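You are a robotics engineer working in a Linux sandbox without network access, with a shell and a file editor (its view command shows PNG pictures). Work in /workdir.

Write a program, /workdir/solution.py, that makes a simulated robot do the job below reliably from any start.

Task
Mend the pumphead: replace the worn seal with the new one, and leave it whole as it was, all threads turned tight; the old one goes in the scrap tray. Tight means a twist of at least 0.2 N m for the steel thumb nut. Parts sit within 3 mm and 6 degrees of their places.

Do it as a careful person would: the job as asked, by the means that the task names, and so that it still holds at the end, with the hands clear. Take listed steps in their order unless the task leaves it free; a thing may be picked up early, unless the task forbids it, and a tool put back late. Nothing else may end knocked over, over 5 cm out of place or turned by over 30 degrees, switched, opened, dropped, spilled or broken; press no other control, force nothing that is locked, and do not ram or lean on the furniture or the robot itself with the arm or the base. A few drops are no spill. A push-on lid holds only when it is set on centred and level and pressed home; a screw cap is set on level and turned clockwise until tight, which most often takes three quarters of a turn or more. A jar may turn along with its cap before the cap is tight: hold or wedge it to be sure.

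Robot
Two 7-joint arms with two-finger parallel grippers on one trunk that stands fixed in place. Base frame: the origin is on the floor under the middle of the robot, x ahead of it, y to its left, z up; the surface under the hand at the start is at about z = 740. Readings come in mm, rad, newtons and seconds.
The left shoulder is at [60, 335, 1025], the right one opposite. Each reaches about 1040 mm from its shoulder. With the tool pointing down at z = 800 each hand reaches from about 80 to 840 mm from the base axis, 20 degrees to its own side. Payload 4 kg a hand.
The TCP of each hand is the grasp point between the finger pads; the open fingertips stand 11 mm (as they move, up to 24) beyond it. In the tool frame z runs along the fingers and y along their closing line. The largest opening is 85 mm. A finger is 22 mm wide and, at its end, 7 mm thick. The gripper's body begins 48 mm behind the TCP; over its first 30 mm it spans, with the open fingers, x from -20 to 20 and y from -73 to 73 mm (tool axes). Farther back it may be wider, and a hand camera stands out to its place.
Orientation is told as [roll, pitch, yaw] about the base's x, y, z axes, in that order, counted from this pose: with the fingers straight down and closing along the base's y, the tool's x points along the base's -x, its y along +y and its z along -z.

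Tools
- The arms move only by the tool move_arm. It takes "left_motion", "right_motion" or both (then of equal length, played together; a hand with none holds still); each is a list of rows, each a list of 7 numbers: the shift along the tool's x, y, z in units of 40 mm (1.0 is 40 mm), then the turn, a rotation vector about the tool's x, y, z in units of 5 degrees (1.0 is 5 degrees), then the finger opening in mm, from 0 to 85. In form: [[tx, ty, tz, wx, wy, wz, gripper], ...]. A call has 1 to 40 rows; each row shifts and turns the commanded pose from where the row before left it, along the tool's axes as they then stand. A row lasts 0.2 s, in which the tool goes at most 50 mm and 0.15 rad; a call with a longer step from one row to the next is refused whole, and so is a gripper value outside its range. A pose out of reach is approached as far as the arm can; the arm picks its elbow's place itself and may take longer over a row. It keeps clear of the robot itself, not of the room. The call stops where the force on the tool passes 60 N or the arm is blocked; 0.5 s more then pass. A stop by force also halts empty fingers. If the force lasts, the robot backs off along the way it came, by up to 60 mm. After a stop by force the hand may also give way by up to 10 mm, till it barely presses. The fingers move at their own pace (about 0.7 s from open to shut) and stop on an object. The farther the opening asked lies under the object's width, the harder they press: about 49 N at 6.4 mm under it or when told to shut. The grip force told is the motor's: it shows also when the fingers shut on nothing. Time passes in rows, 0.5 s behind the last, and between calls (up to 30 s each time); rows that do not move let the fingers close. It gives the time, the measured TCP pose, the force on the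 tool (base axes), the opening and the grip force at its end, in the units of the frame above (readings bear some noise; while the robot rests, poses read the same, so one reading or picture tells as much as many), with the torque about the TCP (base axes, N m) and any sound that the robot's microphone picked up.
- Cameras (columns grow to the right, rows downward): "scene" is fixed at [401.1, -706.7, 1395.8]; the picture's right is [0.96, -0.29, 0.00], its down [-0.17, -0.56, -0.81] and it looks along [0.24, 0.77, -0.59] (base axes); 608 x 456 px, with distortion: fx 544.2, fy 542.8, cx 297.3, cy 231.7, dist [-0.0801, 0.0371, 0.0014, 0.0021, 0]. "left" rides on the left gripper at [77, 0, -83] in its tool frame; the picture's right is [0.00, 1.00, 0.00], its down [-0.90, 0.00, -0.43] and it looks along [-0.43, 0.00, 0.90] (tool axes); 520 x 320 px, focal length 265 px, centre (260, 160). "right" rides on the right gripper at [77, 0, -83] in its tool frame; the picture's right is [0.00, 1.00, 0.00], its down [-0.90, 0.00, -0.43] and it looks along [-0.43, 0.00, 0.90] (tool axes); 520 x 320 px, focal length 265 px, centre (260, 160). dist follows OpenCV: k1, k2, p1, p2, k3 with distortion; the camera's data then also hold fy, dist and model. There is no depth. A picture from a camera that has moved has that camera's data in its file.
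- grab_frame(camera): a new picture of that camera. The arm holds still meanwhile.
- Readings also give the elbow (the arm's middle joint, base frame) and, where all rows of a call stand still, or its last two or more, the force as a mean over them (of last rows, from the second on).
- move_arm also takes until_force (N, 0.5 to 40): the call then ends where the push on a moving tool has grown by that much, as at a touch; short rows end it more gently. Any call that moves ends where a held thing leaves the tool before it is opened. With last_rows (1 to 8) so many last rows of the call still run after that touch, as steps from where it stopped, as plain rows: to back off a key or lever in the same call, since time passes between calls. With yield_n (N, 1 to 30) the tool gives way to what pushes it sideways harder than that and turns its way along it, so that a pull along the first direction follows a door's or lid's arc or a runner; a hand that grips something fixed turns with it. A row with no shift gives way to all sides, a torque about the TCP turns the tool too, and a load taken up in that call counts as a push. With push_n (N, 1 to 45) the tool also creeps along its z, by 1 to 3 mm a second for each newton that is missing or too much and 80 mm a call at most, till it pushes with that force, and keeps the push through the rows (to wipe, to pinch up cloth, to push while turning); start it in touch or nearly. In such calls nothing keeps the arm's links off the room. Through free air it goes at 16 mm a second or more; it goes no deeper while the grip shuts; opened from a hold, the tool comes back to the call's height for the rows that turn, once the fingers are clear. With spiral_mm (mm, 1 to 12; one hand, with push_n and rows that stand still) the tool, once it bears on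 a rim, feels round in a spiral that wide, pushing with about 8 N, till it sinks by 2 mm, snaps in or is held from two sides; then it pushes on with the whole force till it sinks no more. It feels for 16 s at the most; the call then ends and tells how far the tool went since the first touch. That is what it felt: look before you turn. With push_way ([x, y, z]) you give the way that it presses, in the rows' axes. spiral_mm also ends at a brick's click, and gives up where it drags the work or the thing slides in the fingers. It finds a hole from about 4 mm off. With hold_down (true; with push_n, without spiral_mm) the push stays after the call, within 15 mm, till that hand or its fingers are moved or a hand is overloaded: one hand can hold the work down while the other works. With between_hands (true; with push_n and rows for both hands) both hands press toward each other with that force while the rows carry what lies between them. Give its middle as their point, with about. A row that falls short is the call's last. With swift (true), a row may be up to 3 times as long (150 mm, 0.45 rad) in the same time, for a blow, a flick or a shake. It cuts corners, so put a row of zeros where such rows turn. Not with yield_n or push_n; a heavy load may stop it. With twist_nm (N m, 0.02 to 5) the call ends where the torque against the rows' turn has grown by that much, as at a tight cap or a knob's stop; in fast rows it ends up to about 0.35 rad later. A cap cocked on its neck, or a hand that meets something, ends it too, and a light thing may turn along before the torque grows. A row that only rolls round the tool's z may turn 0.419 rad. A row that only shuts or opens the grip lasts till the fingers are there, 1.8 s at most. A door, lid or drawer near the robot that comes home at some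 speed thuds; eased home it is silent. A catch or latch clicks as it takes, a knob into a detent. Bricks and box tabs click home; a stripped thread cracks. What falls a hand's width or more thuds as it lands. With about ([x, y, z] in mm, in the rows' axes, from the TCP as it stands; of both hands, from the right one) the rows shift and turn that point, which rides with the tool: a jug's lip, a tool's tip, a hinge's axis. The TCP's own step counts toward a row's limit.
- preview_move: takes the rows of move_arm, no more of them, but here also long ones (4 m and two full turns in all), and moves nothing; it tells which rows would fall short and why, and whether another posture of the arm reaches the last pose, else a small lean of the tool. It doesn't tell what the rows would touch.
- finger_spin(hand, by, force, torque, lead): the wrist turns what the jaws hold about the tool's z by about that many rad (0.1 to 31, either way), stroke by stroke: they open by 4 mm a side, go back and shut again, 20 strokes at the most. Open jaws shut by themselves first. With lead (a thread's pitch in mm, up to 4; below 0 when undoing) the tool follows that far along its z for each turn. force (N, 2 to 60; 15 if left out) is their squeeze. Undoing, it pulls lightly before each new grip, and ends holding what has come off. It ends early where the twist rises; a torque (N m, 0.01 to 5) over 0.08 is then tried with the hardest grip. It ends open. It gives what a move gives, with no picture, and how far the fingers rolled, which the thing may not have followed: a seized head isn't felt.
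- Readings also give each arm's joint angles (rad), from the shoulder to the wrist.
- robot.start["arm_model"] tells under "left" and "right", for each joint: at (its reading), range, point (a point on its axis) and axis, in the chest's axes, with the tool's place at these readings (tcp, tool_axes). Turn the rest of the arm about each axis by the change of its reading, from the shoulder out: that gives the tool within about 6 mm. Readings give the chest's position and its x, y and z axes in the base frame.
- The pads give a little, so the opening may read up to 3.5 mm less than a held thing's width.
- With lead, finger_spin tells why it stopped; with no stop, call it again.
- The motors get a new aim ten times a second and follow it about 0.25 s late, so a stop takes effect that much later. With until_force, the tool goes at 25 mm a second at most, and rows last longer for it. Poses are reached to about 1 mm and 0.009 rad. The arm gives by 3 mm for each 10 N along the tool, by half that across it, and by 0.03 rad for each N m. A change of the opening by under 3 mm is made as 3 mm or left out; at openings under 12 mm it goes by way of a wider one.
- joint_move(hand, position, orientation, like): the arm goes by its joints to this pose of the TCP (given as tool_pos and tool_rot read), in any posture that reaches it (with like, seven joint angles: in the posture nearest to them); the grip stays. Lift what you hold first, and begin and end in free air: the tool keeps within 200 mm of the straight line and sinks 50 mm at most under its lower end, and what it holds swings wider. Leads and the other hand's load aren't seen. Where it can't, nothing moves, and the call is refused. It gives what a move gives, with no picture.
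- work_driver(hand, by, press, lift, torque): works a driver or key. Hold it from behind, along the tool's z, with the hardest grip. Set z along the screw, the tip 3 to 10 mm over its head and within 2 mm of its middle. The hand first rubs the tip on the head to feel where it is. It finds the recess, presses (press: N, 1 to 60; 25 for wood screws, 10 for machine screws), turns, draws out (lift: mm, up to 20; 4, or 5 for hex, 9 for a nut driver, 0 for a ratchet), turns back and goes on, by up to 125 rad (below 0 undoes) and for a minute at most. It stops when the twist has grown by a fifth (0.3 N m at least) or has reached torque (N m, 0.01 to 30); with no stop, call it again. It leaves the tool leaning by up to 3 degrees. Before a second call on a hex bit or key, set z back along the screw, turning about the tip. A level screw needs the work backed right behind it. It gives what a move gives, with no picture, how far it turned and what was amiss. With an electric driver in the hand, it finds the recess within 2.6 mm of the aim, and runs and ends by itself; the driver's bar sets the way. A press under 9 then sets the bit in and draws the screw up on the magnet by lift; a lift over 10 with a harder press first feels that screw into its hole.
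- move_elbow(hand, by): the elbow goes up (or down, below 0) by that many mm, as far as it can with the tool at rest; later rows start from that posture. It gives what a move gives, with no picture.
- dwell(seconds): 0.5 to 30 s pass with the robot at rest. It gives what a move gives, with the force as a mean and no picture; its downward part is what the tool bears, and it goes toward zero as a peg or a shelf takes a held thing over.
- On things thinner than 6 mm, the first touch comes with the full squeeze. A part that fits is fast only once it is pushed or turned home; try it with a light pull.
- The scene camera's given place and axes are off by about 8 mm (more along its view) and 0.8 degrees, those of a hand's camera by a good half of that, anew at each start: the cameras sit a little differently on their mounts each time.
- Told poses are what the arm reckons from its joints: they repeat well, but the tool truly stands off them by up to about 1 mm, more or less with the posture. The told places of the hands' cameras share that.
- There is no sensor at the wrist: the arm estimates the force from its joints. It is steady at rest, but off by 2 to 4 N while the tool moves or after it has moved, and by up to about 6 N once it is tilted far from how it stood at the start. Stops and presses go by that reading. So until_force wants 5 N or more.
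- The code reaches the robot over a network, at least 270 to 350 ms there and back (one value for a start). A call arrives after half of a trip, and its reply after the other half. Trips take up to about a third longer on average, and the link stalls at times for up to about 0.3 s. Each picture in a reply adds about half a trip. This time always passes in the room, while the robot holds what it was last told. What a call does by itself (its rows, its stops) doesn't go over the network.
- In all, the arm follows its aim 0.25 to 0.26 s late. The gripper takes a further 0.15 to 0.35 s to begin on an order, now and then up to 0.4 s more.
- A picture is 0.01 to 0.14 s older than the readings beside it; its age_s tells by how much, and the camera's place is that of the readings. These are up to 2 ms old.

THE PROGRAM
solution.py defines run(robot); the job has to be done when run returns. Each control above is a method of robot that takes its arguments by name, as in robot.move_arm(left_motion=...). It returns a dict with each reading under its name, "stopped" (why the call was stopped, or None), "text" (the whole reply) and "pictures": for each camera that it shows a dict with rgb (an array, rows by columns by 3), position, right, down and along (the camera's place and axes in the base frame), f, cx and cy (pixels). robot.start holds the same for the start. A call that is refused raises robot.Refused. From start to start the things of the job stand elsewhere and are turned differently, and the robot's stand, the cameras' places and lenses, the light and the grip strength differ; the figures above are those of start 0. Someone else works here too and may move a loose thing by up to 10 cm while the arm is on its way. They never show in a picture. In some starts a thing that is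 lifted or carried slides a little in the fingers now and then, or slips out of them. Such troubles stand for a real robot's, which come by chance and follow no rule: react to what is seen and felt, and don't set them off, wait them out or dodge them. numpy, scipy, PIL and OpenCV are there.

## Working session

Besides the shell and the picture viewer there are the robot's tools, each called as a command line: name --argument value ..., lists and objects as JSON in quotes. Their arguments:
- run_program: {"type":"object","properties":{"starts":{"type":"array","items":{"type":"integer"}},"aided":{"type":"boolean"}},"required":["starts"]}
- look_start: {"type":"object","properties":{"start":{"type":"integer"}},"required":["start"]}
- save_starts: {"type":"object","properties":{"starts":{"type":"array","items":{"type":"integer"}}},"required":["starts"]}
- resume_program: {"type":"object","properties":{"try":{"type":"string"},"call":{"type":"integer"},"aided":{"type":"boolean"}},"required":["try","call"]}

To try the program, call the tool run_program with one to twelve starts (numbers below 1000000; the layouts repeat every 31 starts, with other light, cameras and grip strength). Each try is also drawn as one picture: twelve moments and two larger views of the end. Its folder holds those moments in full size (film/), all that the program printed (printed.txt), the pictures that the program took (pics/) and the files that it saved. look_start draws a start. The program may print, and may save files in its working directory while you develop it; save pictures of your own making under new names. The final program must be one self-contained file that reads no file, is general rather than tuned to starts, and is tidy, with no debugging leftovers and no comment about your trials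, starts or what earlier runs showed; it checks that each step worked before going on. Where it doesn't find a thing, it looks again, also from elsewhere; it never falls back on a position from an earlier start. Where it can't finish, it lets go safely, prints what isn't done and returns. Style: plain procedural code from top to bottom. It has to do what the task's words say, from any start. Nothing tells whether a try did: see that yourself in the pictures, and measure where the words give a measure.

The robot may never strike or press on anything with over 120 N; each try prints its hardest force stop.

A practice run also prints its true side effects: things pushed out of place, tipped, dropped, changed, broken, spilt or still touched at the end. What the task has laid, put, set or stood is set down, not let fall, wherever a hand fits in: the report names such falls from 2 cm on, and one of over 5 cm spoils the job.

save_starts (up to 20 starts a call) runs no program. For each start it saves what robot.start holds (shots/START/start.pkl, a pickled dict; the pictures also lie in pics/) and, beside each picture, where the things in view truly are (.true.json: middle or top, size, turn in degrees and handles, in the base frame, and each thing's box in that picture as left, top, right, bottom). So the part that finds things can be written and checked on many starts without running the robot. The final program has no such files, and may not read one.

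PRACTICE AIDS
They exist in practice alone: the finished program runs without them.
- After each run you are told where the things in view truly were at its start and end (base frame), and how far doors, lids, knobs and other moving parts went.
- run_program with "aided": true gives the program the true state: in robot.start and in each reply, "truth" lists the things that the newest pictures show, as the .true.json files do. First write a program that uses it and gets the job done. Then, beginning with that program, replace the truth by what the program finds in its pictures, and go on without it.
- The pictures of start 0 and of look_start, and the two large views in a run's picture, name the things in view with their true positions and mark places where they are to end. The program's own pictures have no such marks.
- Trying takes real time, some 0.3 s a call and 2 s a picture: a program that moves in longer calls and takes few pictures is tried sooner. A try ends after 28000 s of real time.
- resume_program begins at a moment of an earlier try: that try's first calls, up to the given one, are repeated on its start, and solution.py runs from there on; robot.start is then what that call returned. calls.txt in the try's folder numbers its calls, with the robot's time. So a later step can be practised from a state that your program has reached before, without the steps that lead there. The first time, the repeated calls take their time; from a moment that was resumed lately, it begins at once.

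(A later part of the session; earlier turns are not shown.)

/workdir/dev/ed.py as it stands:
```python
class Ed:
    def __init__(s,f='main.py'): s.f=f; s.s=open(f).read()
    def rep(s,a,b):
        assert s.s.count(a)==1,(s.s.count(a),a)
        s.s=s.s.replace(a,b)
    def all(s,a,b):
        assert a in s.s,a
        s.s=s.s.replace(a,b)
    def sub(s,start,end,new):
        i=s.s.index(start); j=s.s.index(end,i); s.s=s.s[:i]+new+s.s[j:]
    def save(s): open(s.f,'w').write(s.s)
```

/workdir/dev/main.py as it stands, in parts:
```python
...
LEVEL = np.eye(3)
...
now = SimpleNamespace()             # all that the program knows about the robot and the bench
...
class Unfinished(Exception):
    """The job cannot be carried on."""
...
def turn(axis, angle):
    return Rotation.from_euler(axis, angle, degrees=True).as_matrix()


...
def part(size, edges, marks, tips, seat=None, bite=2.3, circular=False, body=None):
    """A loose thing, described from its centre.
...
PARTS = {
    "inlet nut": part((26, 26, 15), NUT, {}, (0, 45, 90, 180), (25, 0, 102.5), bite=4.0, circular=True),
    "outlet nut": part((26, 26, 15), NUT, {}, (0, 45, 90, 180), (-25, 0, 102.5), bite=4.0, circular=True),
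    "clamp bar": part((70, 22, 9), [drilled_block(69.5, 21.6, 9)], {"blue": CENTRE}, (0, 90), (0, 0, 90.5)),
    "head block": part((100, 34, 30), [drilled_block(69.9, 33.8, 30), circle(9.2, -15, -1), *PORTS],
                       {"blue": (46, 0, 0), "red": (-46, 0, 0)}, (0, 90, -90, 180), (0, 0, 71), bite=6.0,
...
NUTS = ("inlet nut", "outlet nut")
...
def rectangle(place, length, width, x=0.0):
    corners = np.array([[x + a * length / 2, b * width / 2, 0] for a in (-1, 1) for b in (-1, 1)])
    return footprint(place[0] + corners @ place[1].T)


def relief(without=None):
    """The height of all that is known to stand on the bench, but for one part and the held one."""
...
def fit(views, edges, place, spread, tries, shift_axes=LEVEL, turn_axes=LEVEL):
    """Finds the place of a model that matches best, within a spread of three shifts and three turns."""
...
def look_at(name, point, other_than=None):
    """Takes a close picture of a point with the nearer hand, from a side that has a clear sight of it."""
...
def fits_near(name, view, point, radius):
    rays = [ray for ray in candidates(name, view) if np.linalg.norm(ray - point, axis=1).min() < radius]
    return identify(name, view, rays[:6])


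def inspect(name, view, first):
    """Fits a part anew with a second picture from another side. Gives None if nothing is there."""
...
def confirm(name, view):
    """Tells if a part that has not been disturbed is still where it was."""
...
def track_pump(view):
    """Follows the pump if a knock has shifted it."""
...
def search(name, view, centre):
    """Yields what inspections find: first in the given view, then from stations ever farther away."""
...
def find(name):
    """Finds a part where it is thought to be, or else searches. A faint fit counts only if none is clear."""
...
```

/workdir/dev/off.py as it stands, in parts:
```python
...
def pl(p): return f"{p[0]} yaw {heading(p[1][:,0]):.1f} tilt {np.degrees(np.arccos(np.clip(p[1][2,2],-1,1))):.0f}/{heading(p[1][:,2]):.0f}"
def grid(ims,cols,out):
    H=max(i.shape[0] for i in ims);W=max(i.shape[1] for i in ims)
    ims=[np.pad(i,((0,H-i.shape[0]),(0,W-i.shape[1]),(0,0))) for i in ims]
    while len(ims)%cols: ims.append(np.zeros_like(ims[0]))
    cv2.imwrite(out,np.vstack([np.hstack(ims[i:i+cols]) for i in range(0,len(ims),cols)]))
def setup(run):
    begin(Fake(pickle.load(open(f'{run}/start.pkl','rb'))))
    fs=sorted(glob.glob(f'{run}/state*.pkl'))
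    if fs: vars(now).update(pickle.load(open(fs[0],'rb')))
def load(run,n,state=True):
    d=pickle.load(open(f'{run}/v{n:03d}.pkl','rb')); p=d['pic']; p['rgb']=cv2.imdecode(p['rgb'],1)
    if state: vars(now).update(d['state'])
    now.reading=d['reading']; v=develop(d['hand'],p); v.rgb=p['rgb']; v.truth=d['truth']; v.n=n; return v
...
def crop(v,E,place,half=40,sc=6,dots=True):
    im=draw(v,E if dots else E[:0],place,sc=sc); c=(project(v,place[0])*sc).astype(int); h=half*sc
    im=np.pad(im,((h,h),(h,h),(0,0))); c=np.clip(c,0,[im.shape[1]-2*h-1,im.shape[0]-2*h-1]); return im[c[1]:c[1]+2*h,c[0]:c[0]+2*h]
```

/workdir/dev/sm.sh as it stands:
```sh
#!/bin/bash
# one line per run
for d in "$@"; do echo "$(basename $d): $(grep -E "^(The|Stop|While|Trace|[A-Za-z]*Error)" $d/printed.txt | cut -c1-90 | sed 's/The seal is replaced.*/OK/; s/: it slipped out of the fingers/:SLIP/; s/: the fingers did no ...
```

```bash
cd /workdir; dev/sm.sh runs/034_start53 | cut -c1-900; grep -nE '^(==|The|Stop|DRILL|  find:)' runs/034_start53/printed.txt | cut -c1-200 | head -90
```

```text
034_start53: inlet nut:SLIP. outlet nut:SLIP. clamp bar:SLIP. worn seal:SLIP. new seal:NOGRIP. new seal:SLIP. inlet nut:SLIP. OK  | none 120 oor 0 pics 450
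83:  find: scrap tray [ 674.6 -258.1  750. ] yaw -24.7 tilt 0/0 TRUE [ 676. -259.  751.] yaw -115.0 tilt 0 err [-1.4  0.9 -1. ] (7.6s cpu)
95:  find: new seal [609.2 198.7 748.5] yaw -175.3 tilt 44/92 TRUE [610. 199. 749.] yaw -178.0 tilt 41 err [-0.8 -0.3 -0.5] (6.8s cpu)
96:== inlet nut -> aside at call 43, 144s
104:  find: inlet nut [687.1 -74.5 842.1] yaw 90.6 tilt 0/0 TRUE [688. -75. 842.] yaw -90.0 tilt 0 err [-0.9  0.5  0.1] (0.5s cpu)
164:DRILL drop ('inlet nut', 'aside') at [686.4 -74.2 885.8] pump [686.9 -99.2 739.6]
168:The inlet nut: it slipped out of the fingers.
185:  find: inlet nut [687.1 -74.  848.4] yaw 88.9 tilt 0/0 TRUE [688. -75. 848.] yaw -131.0 tilt 0 err [-0.9  1.   0.4] (32.4s cpu)
190:  find: new seal [609.6 198.7 748.5] yaw -175.3 tilt 44/92 TRUE [610. 199. 749.] yaw -178.0 tilt 41 err [-0.4 -0.3 -0.5] (0.2s cpu)
195:  find: scrap tray [ 675.7 -258.5  750. ] yaw -24.5 tilt 0/0 TRUE [ 676. -259.  751.] yaw -115.0 tilt 0 err [-0.3  0.5 -1. ] (0.3s cpu)
254:  find: inlet nut [589.5 -70.3 747.1] yaw 0.6 tilt 0/0 TRUE [590. -71. 747.] yaw 174.0 tilt 0 err [-0.5  0.7  0.1] (0.2s cpu)
255:== outlet nut -> aside at call 170, 501s
263:  find: outlet nut [ 687.4 -124.4  842.1] yaw 90.6 tilt 0/0 TRUE [ 688. -125.  842.] yaw -90.0 tilt 0 err [-0.6  0.6  0.1] (0.5s cpu)
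317:DRILL drop ('outlet nut', 'aside') at [ 609.  -137.   807.1] pump [686.9 -99.2 739.6]
321:The outlet nut: it slipped out of the fingers.
332:  find: outlet nut [ 607.8 -134.4  747.6] yaw -2.2 tilt 0/0 TRUE [ 609. -135.  747.] yaw -84.0 tilt 0 err [-1.2  0.6  0.6] (13.7s cpu)
336:  find: inlet nut [589.1 -70.7 747.1] yaw 0.6 tilt 0/0 TRUE [590. -71. 747.] yaw 174.0 tilt 0 err [-0.9  0.3  0.1] (0.2s cpu)
341:  find: new seal [609.3 198.3 748.5] yaw -175.3 tilt 44/92 TRUE [610. 199. 749.] yaw -178.0 tilt 41 err [-0.7 -0.7 -0.5] (0.2s cpu)
346:  find: scrap tray [ 675.1 -258.3  750. ] yaw -24.5 tilt 0/0 TRUE [ 676. -259.  751.] yaw -115.0 tilt 0 err [-0.9  0.7 -1. ] (0.2s cpu)
347:== clamp bar -> aside at call 239, 683s
354:  find: clamp bar [687.3 -99.2 830.1] yaw 90.8 tilt 0/0 TRUE [ 688. -100.  830.] yaw -90.0 tilt 0 err [-0.7  0.8  0.1] (0.4s cpu)
372:DRILL drop ('clamp bar', 'aside') at [ 598.  -111.3  808.6] pump [686.9 -99.2 739.6]
376:The clamp bar: it slipped out of the fingers.
387:  find: clamp bar [ 597.3 -110.   759.7] yaw -87.5 tilt 0/0 TRUE [ 599. -111.  759.] yaw -88.0 tilt 0 err [-1.7  1.   0.7] (9.3s cpu)
391:  find: inlet nut [588.9 -70.5 747.1] yaw 0.6 tilt 0/0 TRUE [590. -71. 747.] yaw 174.0 tilt 0 err [-1.1  0.5  0.1] (0.2s cpu)
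766:  find: outlet nut [ 661.9 -122.7  785.3] yaw -91.0 tilt 68/2 TRUE [ 609. -135.  747.] yaw -84.0 tilt 0 err [52.9 12.3 38.3] (397.3s cpu)
770:  find: new seal [608.9 198.4 748.5] yaw -175.3 tilt 44/92 TRUE [610. 199. 749.] yaw -178.0 tilt 41 err [-1.1 -0.6 -0.5] (0.2s cpu)
775:  find: scrap tray [ 675.1 -257.7  750. ] yaw -24.4 tilt 0/0 TRUE [ 676. -259.  751.] yaw -115.0 tilt 0 err [-0.9  1.3 -1. ] (0.2s cpu)
776:== head block -> aside at call 468, 1522s
783:  find: head block [687.  -98.9 810.6] yaw 90.8 tilt 0/0 TRUE [ 688. -100.  811.] yaw -90.0 tilt 0 err [-1.   1.1 -0.4] (0.5s cpu)
818:  find: head block [ 500.2 -120.9  754.6] yaw 91.0 tilt 0/0 TRUE [ 501. -121.  755.] yaw -90.0 tilt 0 err [-0.8  0.1 -0.4] (0.2s cpu)
819:== worn seal -> tray at call 484, 1558s
823:  find: scrap tray [ 674.9 -258.   750. ] yaw -24.4 tilt 0/0 TRUE [ 676. -259.  751.] yaw -115.0 tilt 0 err [-1.1  1.  -1. ] (0.2s cpu)
830:  find: worn seal [686.7 -99.6 808.1] yaw 90.6 tilt 0/0 TRUE [ 688. -100.  808.] yaw -90.0 tilt 0 err [-1.3  0.4  0.1] (0.4s cpu)
851:DRILL drop ('worn seal', 'tray') at [ 679.8 -201.3  805.6] pump [686.9 -99.2 739.6]
855:The worn seal: it slipped out of the fingers.
859:  find: scrap tray [ 675.  -258.1  750. ] yaw -24.3 tilt 0/0 TRUE [ 676. -259.  751.] yaw -115.0 tilt 0 err [-1.   0.9 -1. ] (0.2s cpu)
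870:  find: worn seal [ 702.1 -198.1  744.9] yaw -116.7 tilt 175/-108 TRUE [ 703. -200.  744.] yaw -70.0 tilt 180 err [-0.9  1.9  0.9] (6.3s cpu)
876:  find: inlet nut [589.1 -70.3 747.1] yaw 0.6 tilt 0/0 TRUE [590. -71. 747.] yaw 174.0 tilt 0 err [-0.9  0.7  0.1] (0.2s cpu)
1255:  find: clamp bar [ 597.5 -110.8  759.7] yaw -87.6 tilt 0/0 TRUE [ 599. -111.  759.] yaw -88.0 tilt 0 err [-1.5  0.2  0.7] (0.2s cpu)
1259:  find: head block [ 499.9 -120.8  754.6] yaw 91.2 tilt 0/0 TRUE [ 501. -121.  755.] yaw -90.0 tilt 0 err [-1.1  0.2 -0.4] (0.2s cpu)
1264:  find: new seal [609.3 198.3 748.5] yaw -175.3 tilt 44/92 TRUE [610. 199. 749.] yaw -178.0 tilt 41 err [-0.7 -0.7 -0.5] (0.2s cpu)
1269:  find: scrap tray [ 675.6 -258.6  750. ] yaw -24.4 tilt 0/0 TRUE [ 676. -259.  751.] yaw -115.0 tilt 0 err [-0.4  0.4 -1. ] (0.2s cpu)
1301:  find: scrap tray [ 675.1 -258.   750. ] yaw -24.5 tilt 0/0 TRUE [ 676. -259.  751.] yaw -115.0 tilt 0 err [-0.9  1.  -1. ] (0.2s cpu)
1312:  find: worn seal [ 672.6 -263.3  747.1] yaw 131.7 tilt 175/101 TRUE [ 673. -265.  748.] yaw -74.0 tilt 180 err [-0.4  1.7 -0.9] (7.2s cpu)
1313:== new seal -> seat at call 737, 2514s
1318:  find: new seal [609.2 198.7 748.5] yaw -175.3 tilt 44/92 TRUE [610. 199. 749.] yaw -178.0 tilt 41 err [-0.8 -0.3 -0.5] (0.2s cpu)
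1333:The new seal: the fingers did not close on it.
1345:  find: new seal [664.1 278.7 743.1] yaw -1.1 tilt 0/0 TRUE [665. 278. 744.] yaw -171.0 tilt 0 err [-0.9  0.7 -0.9] (6.0s cpu)
1371:  find: inlet nut [589.9 -70.4 746.5] yaw -114.8 tilt 0/0 TRUE [590. -71. 747.] yaw 174.0 tilt 0 err [-0.1  0.6 -0.5] (37.2s cpu)
1794:  find: clamp bar [ 597.5 -110.4  759.7] yaw -87.5 tilt 0/0 TRUE [ 599. -111.  759.] yaw -88.0 tilt 0 err [-1.5  0.6  0.7] (0.2s cpu)
1798:  find: head block [ 500.3 -120.9  754.6] yaw 91.2 tilt 0/0 TRUE [ 501. -121.  755.] yaw -90.0 tilt 0 err [-0.7  0.1 -0.4] (0.2s cpu)
1802:  find: worn seal [ 673.1 -264.2  747.1] yaw 131.7 tilt 175/101 TRUE [ 673. -265.  748.] yaw -74.0 tilt 180 err [ 0.1  0.8 -0.9] (0.2s cpu)
1806:  find: scrap tray [ 675.2 -257.9  750. ] yaw -24.4 tilt 0/0 TRUE [ 676. -259.  751.] yaw -115.0 tilt 0 err [-0.8  1.1 -1. ] (0.2s cpu)
1838:  find: new seal [520.  139.8 744.1] yaw -30.0 tilt 0/0 TRUE [521. 140. 744.] yaw -170.0 tilt 0 err [-1.  -0.2  0.1] (0.1s cpu)
1856:DRILL drop ('new seal', 'seat') at [667.2 -71.6 884.3] pump [686.9 -99.2 739.6]
1860:The new seal: it slipped out of the fingers.
1875:  find: new seal [618.6 -92.2 749.4] yaw -82.5 tilt 99/-172 TRUE [618. -93. 749.] yaw 96.0 tilt 90 err [0.6 0.8 0.4] (6.4s cpu)
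1879:  find: inlet nut [589.6 -70.5 746.5] yaw -114.8 tilt 0/0 TRUE [590. -71. 747.] yaw 174.0 tilt 0 err [-0.4  0.5 -0.5] (0.2s cpu)
2315:  find: outlet nut [656.7 -69.5 794.9] yaw -141.1 tilt 81/-2 TRUE [590. -71. 747.] yaw 174.0 tilt 0 err [66.7  1.5 47.9] (488.5s cpu)
2320:  find: clamp bar [ 597.4 -110.5  759.7] yaw -87.6 tilt 0/0 TRUE [ 599. -111.  759.] yaw -88.0 tilt 0 err [-1.6  0.5  0.7] (0.2s cpu)
2324:  find: head block [ 500.2 -121.1  754.6] yaw 91.2 tilt 0/0 TRUE [ 501. -121.  755.] yaw -90.0 tilt 0 err [-0.8 -0.1 -0.4] (0.2s cpu)
2328:  find: worn seal [ 672.7 -263.7  747.1] yaw 131.7 tilt 175/101 TRUE [ 673. -265.  748.] yaw -74.0 tilt 180 err [-0.3  1.3 -0.9] (0.2s cpu)
2332:  find: scrap tray [ 675.3 -258.2  750. ] yaw -24.4 tilt 0/0 TRUE [ 676. -259.  751.] yaw -115.0 tilt 0 err [-0.7  0.8 -1. ] (0.2s cpu)
2383:  find: new seal [521.9 -14.4 744.5] yaw -0.9 tilt 0/0 TRUE [523. -15. 744.] yaw -55.0 tilt 0 err [-1.1  0.6  0.5] (5.9s cpu)
2421:  find: new seal [686.4 -98.9 808.1] yaw 90.6 tilt 0/0 TRUE [ 688. -100.  808.] yaw 22.0 tilt 0 err [-1.6  1.1  0.1] (0.4s cpu)
2422:== head block -> seat at call 1295, 4592s
2427:  find: head block [ 500.2 -121.2  754.6] yaw 91.1 tilt 0/0 TRUE [ 501. -121.  755.] yaw -90.0 tilt 0 err [-0.8 -0.2 -0.4] (0.2s cpu)
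2466:  find: head block [687.7 -99.1 810.6] yaw 91.7 tilt 0/0 TRUE [ 688. -100.  811.] yaw -89.0 tilt 0 err [-0.3  0.9 -0.4] (0.5s cpu)
2467:== clamp bar -> seat at call 1313, 4646s
2472:  find: clamp bar [ 597.5 -110.6  759.7] yaw -87.8 tilt 0/0 TRUE [ 599. -111.  759.] yaw -88.0 tilt 0 err [-1.5  0.4  0.7] (0.2s cpu)
2514:  find: clamp bar [687.2 -99.1 830.1] yaw 91.1 tilt 0/0 TRUE [ 688. -100.  831.] yaw -89.0 tilt 0 err [-0.8  0.9 -0.9] (0.4s cpu)
2515:== outlet nut -> seat at call 1330, 4678s
2544:  find: outlet nut [ 608.  -134.5  747.3] yaw 1.1 tilt 0/0 TRUE [ 609. -135.  747.] yaw -84.0 tilt 0 err [-1.   0.5  0.3] (31.3s cpu)
2681:  find: outlet nut [ 686.7 -123.9  842.1] yaw 90.6 tilt 0/0 TRUE [ 688. -125.  842.] yaw 173.0 tilt 0 err [-1.3  1.1  0.1] (0.4s cpu)
2682:== inlet nut -> seat at call 1454, 4973s
2687:  find: inlet nut [589.3 -70.5 746.5] yaw -114.8 tilt 0/0 TRUE [590. -71. 747.] yaw 174.0 tilt 0 err [-0.7  0.5 -0.5] (0.2s cpu)
2704:DRILL drop ('inlet nut', 'seat') at [656.4 -72.8 883.3] pump [686.9 -99.2 739.6]
2708:The inlet nut: it slipped out of the fingers.
2739:  find: inlet nut [612.8  -0.6 747.2] yaw 1.4 tilt 0/0 TRUE [614.  -1. 747.] yaw -31.0 tilt 0 err [-1.2  0.4  0.2] (28.5s cpu)
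2745:  find: worn seal [ 672.5 -263.8  747.1] yaw 131.7 tilt 175/101 TRUE [ 673. -265.  748.] yaw -74.0 tilt 180 err [-0.5  1.2 -0.9] (0.1s cpu)
2749:  find: scrap tray [ 674.8 -258.   750. ] yaw -24.4 tilt 0/0 TRUE [ 676. -259.  751.] yaw -115.0 tilt 0 err [-1.2  1.  -1. ] (0.2s cpu)
2868:  find: inlet nut [686.6 -73.9 842.1] yaw 90.6 tilt 0/0 TRUE [688. -75. 842.] yaw -73.0 tilt 0 err [-1.4  1.1  0.1] (0.4s cpu)
2869:== worn seal -> tray at call 1582, 5255s
2874:  find: scrap tray [ 675.2 -257.8  750. ] yaw -24.5 tilt 0/0 TRUE [ 676. -259.  751.] yaw -115.0 tilt 0 err [-0.8  1.2 -1. ] (0.2s cpu)
2878:  find: worn seal [ 672.5 -263.8  747.1] yaw 131.7 tilt 175/101 TRUE [ 673. -265.  748.] yaw -74.0 tilt 180 err [-0.5  1.2 -0.9] (0.1s cpu)
2879:The seal is replaced, the nuts are tight and the worn seal lies in the scrap tray.
```

```bash
cd /workdir; sed -n 179,260p runs/034_start50/printed.txt | cut -c1-330; sed -n 183,611p runs/034_start50/printed.txt | grep inspect | cut -c1-160
```

```text
DRILL drop ('inlet nut', 'aside') at [594.    1.7 811.6] pump [686.8   0.  740.1]
   [104] 315s l n=3 p=[594.2   1.5 811.5] r=[ 0.1  0.1 43. ] j7=1.77 F=[0.1 0.7 1.2] Tz=0.04 o=38.4 g=0.1   
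   [105] 317s l n=2 p=[594.2   1.6 811.5] r=[ 0.1  0.1 43. ] j7=1.77 F=[0.  0.8 1.1] Tz=0.04 o=0.0 g=27.5   
   [106] 318s l n=3 p=[589.6   0.1 807.7] r=[ 0.   0.1 29.3] j7=1.99 F=[0.5 0.5 0.9] Tz=0.02 o=0.0 g=27.6   
The inlet nut: it slipped out of the fingers.
   [107] 320s l n=1 p=[589.1   0.5 826.6] r=[ 0.3  0.1 30.1] j7=1.98 F=[ 0.   1.2 -0.2] Tz=-0.08 o=60.5 g=0.0   
   [108] picture left
  identify: inlet nut points 5 q=0.30 g=0.123 [597.6  -0.9 750.8] yaw 54.6 tilt 45/-35; q=0.06 g=0.084 [655.9  29.8 780.2] yaw -142.3 tilt 90/128; q=0.12 g=0.071 [664.   21.7 789.6] yaw 94.1 tilt 45/4 (6.2s cpu)
   [109] 330s l n=15 p=[ 450.8  460.8 1030.1] r=[ 0.1  0.1 60. ] j7=2.42 F=[-0.1  0.1 -0.3] Tz=0.11 o=60.5 g=0.1   
   [110] 334s r n=15 p=[596.9  -0.6 828.4] r=[ -0.4   0.  -60.5] j7=1.17 F=[-1.4 -0.9  0.2] Tz=0.02 o=60.0 g=0.1   
   [111] picture right
  identify: inlet nut points 1 q=0.29 g=0.124 [596.8  -1.2 752.4] yaw 54.4 tilt 45/-36; q=0.15 g=0.040 [596.9   1.7 741.7] yaw 97.7 tilt 90/8; q=0.14 g=0.032 [599.   -2.6 743.7] yaw 0.0 tilt 0/0 (1.1s cpu)
  identify: inlet nut points 1 q=0.20 g=0.082 [598.5   0.8 752.7] yaw 47.5 tilt 45/-43; q=0.14 g=0.015 [598.4   2.6 758.4] yaw 0.0 tilt 0/0; q=0.01 g=0.009 [688.7  28.6 850.2] yaw 84.9 tilt 0/0 (1.0s cpu)
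  fit: spread (1, 1, 2, 4, 4, 2) q=0.30 g=0.092 [598.4  -0.6 750.4] yaw 53.6 tilt 45/-40 (0.2s cpu)
  fit: spread (2, 2, 4, 0, 0, 2) q=0.13 g=0.009 [597.9  -3.  745.6] yaw 53.1 tilt 0/0 (0.2s cpu)
  inspect: inlet nut None from [597.6  -0.9 750.8] (7.6s cpu)
   [112] 346s r n=15 p=[ 448.9 -460.1 1029.4] r=[  0.2   0.2 -60.4] j7=2.00 F=[ 0.2  1.  -0.1] Tz=-0.04 o=60.0 g=0.0   
   [113] 351s l n=15 p=[589.2   0.6 921.9] r=[ -0.2   0.3 -17. ] j7=2.74 F=[ 0.3 -0.1 -0.3] Tz=-0.04 o=85.2 g=0.0   
   [114] picture left
  identify: inlet nut points 12 q=0.24 g=0.109 [597.4  -0.7 756.1] yaw 44.7 tilt 45/-45; q=0.10 g=0.100 [671.9  40.5 843.2] yaw 175.7 tilt 90/86; q=0.12 g=0.092 [ 646.5 -212.1  747.7] yaw 110.3 tilt 90/20 (18.3s cpu)
   [115] 374s l n=15 p=[ 450.8  459.7 1029.8] r=[ 0.1  0.  59.8] j7=2.41 F=[-0.4  0.2  0.8] Tz=0.04 o=85.2 g=0.0   
   [116] 378s r n=15 p=[597.3  -0.6 832.8] r=[ -0.3   0.  -60.5] j7=1.18 F=[-0.6 -0.8  0.6] Tz=0.09 o=60.0 g=0.0   
   [117] picture right
  identify: inlet nut points 1 q=0.25 g=0.087 [599.    0.7 752.1] yaw 48.6 tilt 45/-41; q=0.12 g=0.024 [598.4   3.9 761.5] yaw 0.0 tilt 0/0; q=0.15 g=0.022 [600.5  -2.  737.7] yaw 0.0 tilt 180/-90 (1.0s cpu)
   [118] 383s r n=15 p=[ 448.9 -460.7 1028.8] r=[  0.4   0.  -60. ] j7=2.00 F=[-0.7  0.9 -0.1] Tz=0.09 o=60.0 g=0.1   
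   [119] 387s l n=15 p=[598.6  -0.2 830.8] r=[-0.1 -0.3 60.4] j7=1.49 F=[0.3 1.  0.1] Tz=-0.06 o=60.5 g=0.0   
   [120] picture left
  identify: inlet nut points 1 q=0.26 g=0.086 [599.6  -0.4 749.8] yaw 48.4 tilt 45/-42; q=0.12 g=0.025 [598.1   4.5 763.1] yaw 0.0 tilt 0/0; q=0.15 g=0.016 [598.2   1.3 744.8] yaw 0.0 tilt 180/-90 (1.2s cpu)
  identify: inlet nut points 1 q=0.29 g=0.087 [599.9   3.7 742.5] yaw 45.8 tilt 45/-44; q=0.17 g=0.040 [601.   -5.6 754.2] yaw 0.0 tilt 0/0; q=0.11 g=0.039 [604.3   0.6 741.4] yaw 79.0 tilt 90/-11 (1.1s cpu)
  fit: spread (1, 1, 2, 4, 4, 2) q=0.24 g=0.066 [596.9   0.7 750.2] yaw 151.4 tilt 53/-33 (0.2s cpu)
  fit: spread (2, 2, 4, 0, 0, 2) q=0.12 g=0.002 [598.9   1.  745.2] yaw 154.7 tilt 0/0 (0.2s cpu)
  inspect: inlet nut None from [599.    0.7 752.1] (8.2s cpu)
   [121] 397s l n=3 p=[599.5  -0.1 863.7] r=[-0.3 -0.2 60.4] j7=1.50 F=[ 0.6  0.8 -0.9] Tz=-0.02 o=60.5 g=0.0   
   [122] 400s l n=9 p=[649.1  62.6 862.9] r=[  0.2   0.1 117.6] j7=0.73 F=[-0.3 -0.1 -0.2] Tz=-0.05 o=60.5 g=0.0   
   [123] 401s l n=1 p=[648.2  63.5 845.4] r=[  0.2   0.1 117.6] j7=0.73 F=[-0.7  0.6  0.2] Tz=-0.06 o=60.5 g=0.0   
   [124] picture left
   [125] 403s l n=2 p=[648.4  62.7 876.3] r=[  0.1   0.1 117.6] j7=0.73 F=[-1.   0.3 -0.2] Tz=-0.04 o=60.5 g=0.0   
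   [126] 408s l n=19 p=[648.4  62.6 875.9] r=[  0.1  -0.3 -12.3] j7=2.79 F=[0.5 0.4 0.1] Tz=-0.04 o=60.5 g=0.1   
   [127] 410s l n=2 p=[647.8  63.7 844.4] r=[  0.1   0.  -12.3] j7=2.78 F=[-0.4  1.2  0. ] Tz=0.02 o=60.5 g=0.0   
   [128] picture left
  identify: inlet nut points 1 q=0.22 g=0.060 [647.2  64.  752.2] yaw 0.0 tilt 0/0; q=0.20 g=0.053 [651.6  65.4 756.1] yaw -75.5 tilt 45/-166; q=0.01 g=0.018 [689.8  24.9 859.4] yaw 91.9 tilt 0/0 (1.1s cpu)
  fit: spread (1, 1, 2, 4, 4, 2) q=0.14 g=0.020 [647.   66.4 752.6] yaw 11.1 tilt 16/-83 (0.2s cpu)
  fit: spread (2, 2, 4, 0, 0, 2) q=0.12 g=0.012 [648.7  65.2 756.7] yaw 12.9 tilt 0/0 (0.2s cpu)
  inspect: inlet nut None from [648.5  63.1 766.4] (5.8s cpu)
   [129] 418s l n=2 p=[648.3  63.8 863.4] r=[  0.1  -0.1 -12.3] j7=2.79 F=[ 0.3  0.7 -0.3] Tz=-0.1 o=60.5 g=0.2   
   [130] 424s l n=26 p=[589.5   0.6 920.8] r=[  0.2  -0.1 163.1] j7=-0.12 F=[ 0.5 -0.2  0.1] Tz=-0.1 o=85.2 g=0.0   
   [131] picture left
  identify: inlet nut points 12 q=0.33 g=0.126 [596.1  -1.7 747.3] yaw 64.9 tilt 45/-25; q=0.29 g=0.096 [601.8  -4.2 750.6] yaw 0.0 tilt 0/0; q=0.08 g=0.088 [624.8 275.7 753.8] yaw -125.9 tilt 45/144 (14.0s cpu)
   [132] 442s l n=15 p=[ 449.1  460.5 1030.6] r=[-0.3  0.1 59.8] j7=2.45 F=[-0.1 -0.7  0.5] Tz=0.07 o=85.2 g=0.0   
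   [133] 446s r n=15 p=[596.2  -1.6 824.1] r=[ -0.2   0.1 -60.4] j7=1.18 F=[-1.5 -0.9  0.5] Tz=0.01 o=60.0 g=0.0   
   [134] picture right
  identify: inlet nut points 1 q=0.29 g=0.118 [598.4   0.9 753.8] yaw 52.9 tilt 45/-37; q=0.15 g=0.036 [599.2   1.  757.3] yaw 0.0 tilt 180/-90; q=0.04 g=0.011 [684.7  23.6 837.8] yaw 91.1 tilt 0/0 (1.1s cpu)
   [135] 451s r n=15 p=[ 448.9 -460.7 1029.6] r=[  0.5   0.  -60. ] j7=2.00 F=[-2.6  0.3 -0.8] Tz=0.08 o=60.0 g=0.1   
   [136] 455s l n=15 p=[598.8   1.  831.1] r=[ 0.2  0.1 60.7] j7=1.54 F=[-0.1  0.7  0.2] Tz=-0.01 o=60.5 g=0.1   
   [137] picture left
  identify: inlet nut points 1 q=0.30 g=0.118 [598.2   1.2 754.3] yaw 52.7 tilt 45/-37; q=0.15 g=0.036 [599.2   0.9 757.2] yaw 0.0 tilt 180/-90; q=0.05 g=0.012 [684.5  23.6 837.9] yaw 90.8 tilt 0/0 (1.1s cpu)
  identify: inlet nut points 1 q=0.29 g=0.092 [598.5   1.4 746.2] yaw 51.4 tilt 45/-39; q=0.19 g=0.054 [603.6  -1.7 743.5] yaw 0.0 tilt 0/0; q=0.00 g=0.000 [687.   25.  867.6] yaw 89.4 tilt 0/0 (1.1s cpu)
  fit: spread (1, 1, 2, 4, 4, 2) q=0.26 g=0.072 [596.9   0.2 751.5] yaw 51.7 tilt 52/-39 (0.2s cpu)
  fit: spread (2, 2, 4, 0, 0, 2) q=0.13 g=0.002 [598.4   0.7 746.4] yaw 50.2 tilt 0/0 (0.2s cpu)
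  inspect: inlet nut None from [598.4   0.9 753.8] (7.7s cpu)
   [138] 464s l n=1 p=[599.    1.1 835.5] r=[ 0.1  0.2 60.7] j7=1.54 F=[-0.7  0.  -0.1] Tz=-0.1 o=60.5 g=0.0   
   [139] 467s l n=11 p=[647.6  57.5 835. ] r=[ -0.2   0.1 -12.9] j7=2.81 F=[1.2 0.2 1. ] Tz=0.0 o=60.5 g=0.2   
   [140] 468s l n=1 p=[647.8  58.7 828. ] r=[  0.    0.  -12.7] j7=2.80 F=[0.2 1.7 0.6] Tz=0.11 o=60.5 g=0.0   
   [141] picture left
  identify: inlet nut points 2 q=0.21 g=0.057 [653.2  64.6 745.7] yaw 0.0 tilt 0/0; q=0.06 g=0.056 [654.7  33.6 770.5] yaw 85.1 tilt 45/-5; q=0.17 g=0.052 [649.8  65.1 752.6] yaw 0.0 tilt 180/-90 (2.8s cpu)
   [142] 473s l n=3 p=[647.4  57.6 876.1] r=[  0.3  -0.2 -12.8] j7=2.81 F=[ 0.7  0.9 -0.8] Tz=-0.07 o=60.5 g=0.0   
   [143] 477s l n=15 p=[653.1  64.3 876.1] r=[ 0.1  0.  87.9] j7=1.22 F=[ 0.   0.6 -0.3] Tz=0.04 o=60.5 g=0.1   
   [144] 478s l n=1 p=[652.9  64.6 856.6] r=[ 0.1  0.  87.9] j7=1.22 F=[ 0.1  0.6 -0.4] Tz=-0.04 o=60.5 g=0.1   
   [145] picture left
  identify: inlet nut points 1 q=0.20 g=0.054 [650.8  64.8 750.5] yaw 0.0 tilt 0/0; q=0.17 g=0.051 [650.1  65.  752. ] yaw 0.0 tilt 180/-90; q=0.00 g=0.000 [684.8  23.9 860.8] yaw 90.1 tilt 0/0 (1.0s cpu)
  identify: inlet nut points 1 q=0.21 g=0.060 [646.2  49.7 771.7] yaw 103.1 tilt 45/13; q=0.20 g=0.048 [652.3  58.4 749.6] yaw 0.0 tilt 0/0 (1.8s cpu)
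  inspect: inlet nut None from [653.2  64.6 745.7] (7.3s cpu)
   [146] 489s l n=14 p=[540.5 130.3 920. ] r=[ 0.3 -0.3 -7.7] j7=2.69 F=[ 0.8  0.1 -0.9] Tz=-0.02 o=85.2 g=0.0   
   [147] picture left
  identify: inlet nut points 12 q=0.05 g=0.205 [ 630.3 -159.3  764.9] yaw 86.0 tilt 45/-4; q=0.13 g=0.106 [656.5  46.7 773.6] yaw 144.1 tilt 90/54; q=0.08 g=0.103 [497.1 174.5 769.5] yaw -50.1 tilt 90/-140 (10.3s cpu)
   [148] 502s l n=5 p=[647.4  66.2 828.1] r=[  0.    0.  -12.1] j7=2.78 F=[0.  0.9 0.9] Tz=0.01 o=60.5 g=0.1   
   [149] picture left
  identify: inlet nut points 2 q=0.07 g=0.063 [647.8  61.9 748.6] yaw 87.3 tilt 90/-3; q=0.20 g=0.056 [648.   64.2 749.7] yaw 0.0 tilt 0/0; q=0.10 g=0.051 [654.1  33.1 771.4] yaw 93.4 tilt 45/3 (2.4s cpu)
   [150] 507s l n=3 p=[647.8  66.  876. ] r=[ -0.1  -0.2 -12.1] j7=2.79 F=[ 0.3  1.5 -0.1] Tz=0.07 o=60.5 g=0.0   
   [151] 511s l n=19 p=[648.3  61.7 876. ] r=[  0.1   0.  117.7] j7=0.72 F=[0.3 0.3 0.7] Tz=0.03 o=60.5 g=0.1   
   [152] 513s l n=3 p=[647.9  62.2 826.3] r=[  0.1   0.  117.6] j7=0.73 F=[0.2 1.2 1.6] Tz=0.15 o=60.5 g=0.0   
   [153] picture left
  inspect: inlet nut None from [597.6  -0.9 750.8] (7.6s cpu)
  inspect: inlet nut None from [599.    0.7 752.1] (8.2s cpu)
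  inspect: inlet nut None from [648.5  63.1 766.4] (5.8s cpu)
  inspect: inlet nut None from [598.4   0.9 753.8] (7.7s cpu)
  inspect: inlet nut None from [653.2  64.6 745.7] (7.3s cpu)
  inspect: inlet nut None from [647.8  61.9 748.6] (4.3s cpu)
  inspect: inlet nut None from [596.9  -0.3 750.3] (6.4s cpu)
  inspect: inlet nut None from [597.9   1.8 755.6] (6.8s cpu)
  inspect: inlet nut None from [652.1 -62.5 743.8] (8.5s cpu)
  inspect: inlet nut None from [597.7  -0.5 750.4] (6.1s cpu)
  inspect: inlet nut None from [ 646.5 -195.9  762.1] (5.7s cpu)
  inspect: inlet nut None from [599.3   0.  749.8] (6.6s cpu)
  inspect: inlet nut None from [648.9  51.  766.6] (10.8s cpu)
  inspect: inlet nut None from [724.8  68.9 764. ] (6.5s cpu)
  inspect: inlet nut None from [647.1  73.8 765.7] (6.9s cpu)
  inspect: inlet nut None from [681.3 -25.2 856.3] (10.9s cpu)
  inspect: inlet nut None from [598.1   1.7 754.6] (6.5s cpu)
  inspect: inlet nut None from [719.8 -67.  745.8] (6.4s cpu)
  inspect: inlet nut None from [495.8 177.2 747.8] (7.0s cpu)
  inspect: inlet nut None from [597.9  -0.1 750.3] (6.3s cpu)
  inspect: inlet nut None from [507.8 179.8 752.1] (7.0s cpu)
  inspect: inlet nut None from [648.8 -62.3 751.7] (3.9s cpu)
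  inspect: inlet nut None from [597.8  -0.  751. ] (6.1s cpu)
  inspect: inlet nut None from [ 647.4 -189.6  744.7] (5.5s cpu)
  inspect: inlet nut None from [687.   25.  867.6] (3.6s cpu)
  inspect: inlet nut None from [507.8 184.9 757.8] (7.3s cpu)
  inspect: inlet nut None from [661.8  68.2 754.7] (5.9s cpu)
  inspect: inlet nut None from [656.2 -62.4 749.5] (4.3s cpu)
  inspect: inlet nut None from [687.9  25.8 867.6] (4.1s cpu)
  inspect: inlet nut q=0.27 g=0.104 [499.4 171.2 758.8] yaw -57.1 tilt 107/-148 from [502.  188.9 755.2] (7.4s cpu)
  inspect: inlet nut q=0.24 g=0.117 [513.8 164.8 762.4] yaw 136.9 tilt 108/42 from [508.8 186.4 762.5] (7.8s cpu)
```

```bash
cd /workdir/dev; cat > t1.py <<'E'
from off import *
run='/workdir/runs/034_start50'; setup(run)
ims=[]
for n in (108,111,117,120,134,137):
    v=load(run,n)
    place=(np.array([598.4,-0.6,750.4]),turn('z',50)@turn('x',42))
    f=fit([v],PARTS['inlet nut'].edges,place,(3,3,3,10,10,10),3000)
    print(n,f.gain,f.quality,pl(f.place))
    ims+= [crop(v,PARTS['inlet nut'].edges,f.place,32,5,False),crop(v,PARTS['inlet nut'].edges,f.place,32,5)]
grid(ims,4,'/workdir/dev/o.png')
E
python t1.py
```

```text
108 0.12440017 0.2991351 [598.   -0.8 750.5] yaw 53.9 tilt 44/-37
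111 0.08520915 0.23895817 [598.6   0.8 753.2] yaw 48.2 tilt 43/-41
117 0.09456641 0.25860074 [599.1   0.6 752.3] yaw 41.6 tilt 43/-40
120 0.1014315 0.31761795 [597.2   1.  750. ] yaw 43.9 tilt 52/-37
134 0.13618205 0.2992923 [598.5   1.1 754.3] yaw 57.5 tilt 43/-38
137 0.10052144 0.30969456 [596.3  -0.6 752.4] yaw 54.5 tilt 51/-35
```

View /workdir/dev/o.png

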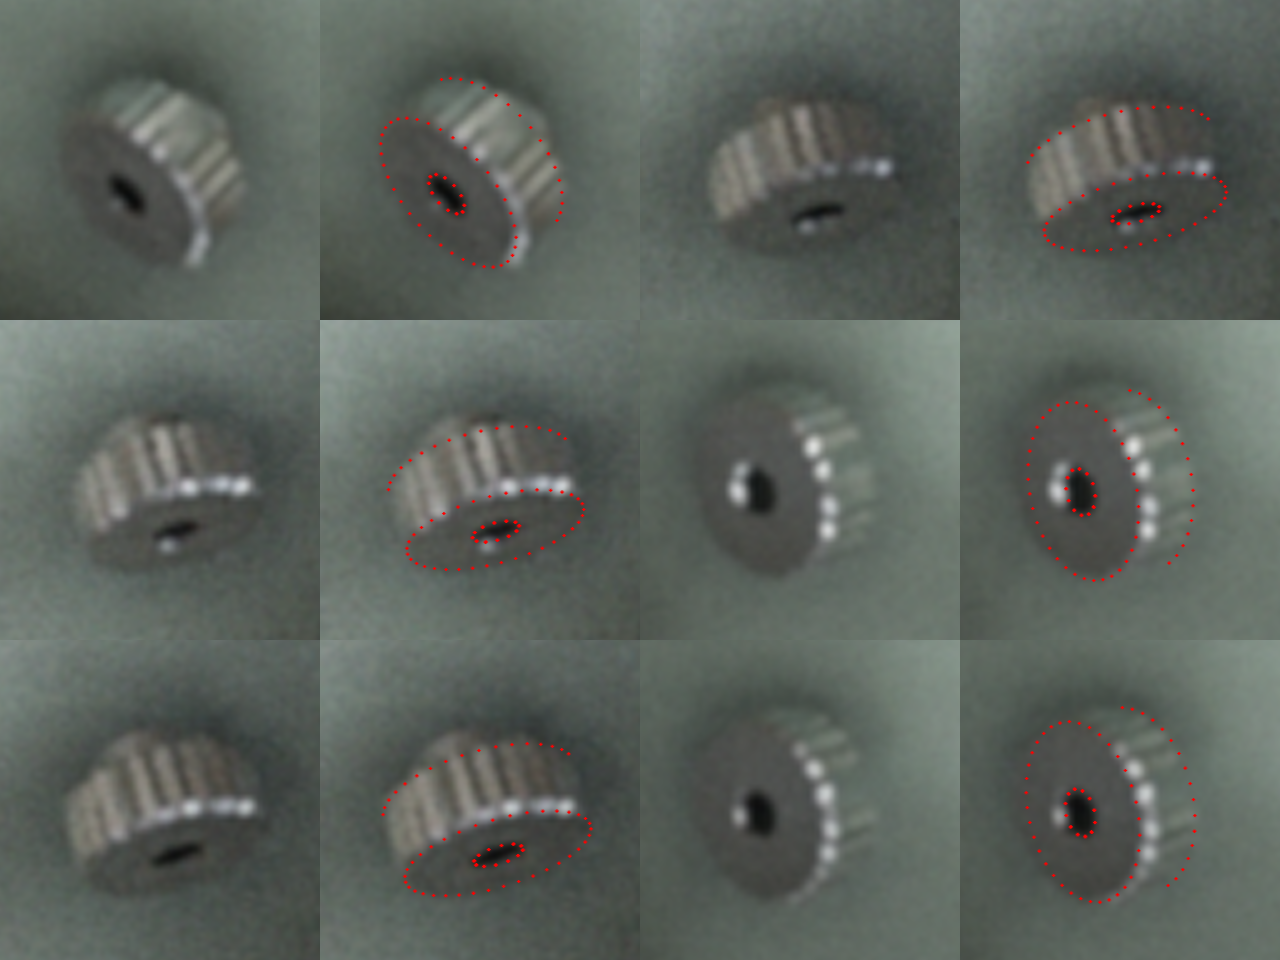

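```bash
cd /workdir/dev; cp main.py main_v6.py; cat > e.py <<'E'
from ed import Ed
e=Ed()
e.rep('''def best_of(name, views, fits, slack):''','''def lies_in_the_open(name, centre):
    """Tells whether there was only bare table round a point, so that nothing else can pass for the part."""
    around = rectangle((centre, LEVEL), 20, 20)
    return now.bare[around].all() and (relief(name)[around] < now.table + 1).all()


def best_of(name, views, fits, slack):''')
e.rep('''        found.gain *= 1.25
''','''        found.gain *= 1.25
    if name in NUTS and lies_in_the_open(name, centre):
        found.gain *= 2
''')
e.rep('''def search(name, view, centre):
    """Yields what inspections find: first in the given view, then from stations ever farther away."""
    fits = [found for found in fits_near(name, view, centre, 130) if found.quality > 0.2]
    if fits:
        yield inspect(name, view, fits[0])
    stations''','''def search(name, view, centre, widely):
    """Yields what inspections find: first in the given view, then from stations ever farther away."""
    fits = [found for found in fits_near(name, view, centre, 130) if found.quality > 0.2]
    if fits:
        yield inspect(name, view, fits[0])
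    if not widely:
        return
    stations''')
e.sub('''def find(name):''','''

# ---------------------------------------------------------------- getting to know''','''def find(name, widely=True):
    """Finds a part where it is thought to be, or else searches. A faint fit counts only as a last resort."""
    centre = now.place[name][0]
    view = look_at(name, centre)
    if np.linalg.norm((centre - now.pump[view.hand][0])[:2]) < 40:
        track_pump(view)
    if name in now.sure and confirm(name, view):
        return
    now.sure.discard(name)
    faint = []
    for found in filter(None, search(name, view, centre, widely)):
        if found.gain > 0.135:
            now.place[name] = found.place
            now.sure.add(name)
            return
        faint.append(found)
    if widely and not faint:
        raise Unfinished(f"the {name} was not found")
    if widely:
        now.place[name] = max(faint, key=lambda found: found.gain).place
        now.sure.add(name)
''')
e.rep('''                with suppress(Unfinished):
                    find(other)  # it may have been knocked away
''','''                find(other, widely=False)  # it may have been knocked away
''')
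e.rep('from contextlib import suppress\n','')
e.save()
E
PYTHONPATH=. python e.py; grep -n "worn seal" ../runs/034_start59/printed.txt | tail -22 | cut -c1-220; grep -n picture ../runs/034_start59/printed.txt | tail -3
```

```text
411:  plan_release: worn seal left tray [ 636.2 -126.2  771.1   75.1   -8. ] (0.2s cpu)
412:  plan_grasp: worn seal right L tip 0 cost 1.04 pose [638.6  50.2 829.9 -79.5   0. ] off [ 0.   0.  21.9] lean 0 facing 90 (0.2s cpu)
413:  plan_release: worn seal right tray [ 635.4 -129.1  770.2  -59.5    0. ] (0.2s cpu)
414:  plan_grasp: worn seal right X tip 0 cost 31.06 pose [638.6  50.2 829.9 -89.5   0. ] off [ 0.   0.  21.9] lean 0 facing 180 (0.0s cpu)
415:  plan_release: worn seal right tray [ 635.4 -129.1  770.2  -59.5    0. ] (0.2s cpu)
421:  plan_release: worn seal left tray [ 636.2 -126.2  771.1   75.1   -8. ] (0.2s cpu)
424:DRILL drop ('worn seal', 'tray') at [636.4 -20.3 838.9] pump [638.5  49.7 739.5]
428:The worn seal: it slipped out of the fingers.
437:  identify: worn seal points 1 q=0.44 g=0.152 [635.4 -74.  742.8] yaw 0.0 tilt 180/-90; q=0.25 g=0.112 [635.8 -74.3 740.7] yaw 0.0 tilt 0/0; q=0.23 g=0.106 [636.8 -75.  736.8] yaw -103.7 tilt 45/166 (0.7s cpu)
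440:  identify: worn seal points 1 q=0.44 g=0.152 [635.3 -74.  743.1] yaw 0.0 tilt 180/-90; q=0.26 g=0.112 [636.  -74.3 740.3] yaw 0.0 tilt 0/0; q=0.23 g=0.105 [636.7 -74.9 737.6] yaw -103.4 tilt 45/167 (0.7s cpu)
441:  identify: worn seal points 1 q=0.43 g=0.148 [634.6 -74.9 742. ] yaw 0.0 tilt 180/-90; q=0.29 g=0.132 [633.7 -76.5 738.7] yaw 0.0 tilt 0/0; q=0.24 g=0.109 [639.3 -69.6 757.9] yaw -173.9 tilt 45/96 (0.7s cpu)
444:  inspect: worn seal q=0.48 g=0.162 [635.  -74.1 744.1] yaw 2.3 tilt 175/-116 from [635.4 -74.  742.8] (5.2s cpu)
445:  find: worn seal [635.  -74.1 744.1] yaw 2.3 tilt 175/-116 TRUE [635. -74. 744.] yaw 108.0 tilt 180 err [ 0.  -0.1  0.1] (6.0s cpu)
476:  plan_grasp: worn seal left L tip 0 cost 1186.38 pose [634.7 -67.5 784.9  92.3 -30. ] off [-14.7   0.   38.6] lean 154 facing 270 (0.2s cpu)
477:  plan_release: worn seal left tray [ 601.2 -130.5  790.3    0.1    0. ] (0.2s cpu)
478:  plan_grasp: worn seal left X tip 180 cost 1224.81 pose [623.1 -74.6 788.1 182.4 -45. ] off [-22.7  -0.   39.6] lean -47 facing 180 (0.0s cpu)
479:  plan_release: worn seal left tray [ 612.4 -117.2  792.9    0.1    0. ] (0.2s cpu)
480:  plan_grasp: worn seal right L tip 0 cost 1158.43 pose [635.5 -86.  784.3 -87.7 -45. ] off [-20.   -0.   36.9] lean 131 facing 90 (0.2s cpu)
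481:  plan_release: worn seal right tray [ 625.7 -111.9  790.2  -59.5    0. ] (0.2s cpu)
482:  plan_grasp: worn seal right X tip 180 cost 1224.80 pose [ 623.1  -74.6  788.1 -177.6  -45. ] off [-22.7  -0.   39.6] lean -47 facing 180 (0.0s cpu)
483:  plan_release: worn seal right tray [ 624.3 -109.6  792.9  -59.5    0. ] (0.2s cpu)
484:Stopped: the worn seal lies where the fingers cannot take it. Not done: worn seal (tray), new seal (seat), head block (seat), clamp bar (seat), outlet nut (seat), inlet nut (seat).
463:   [260] picture right
468:   [263] picture left
473:   [266] picture right
```

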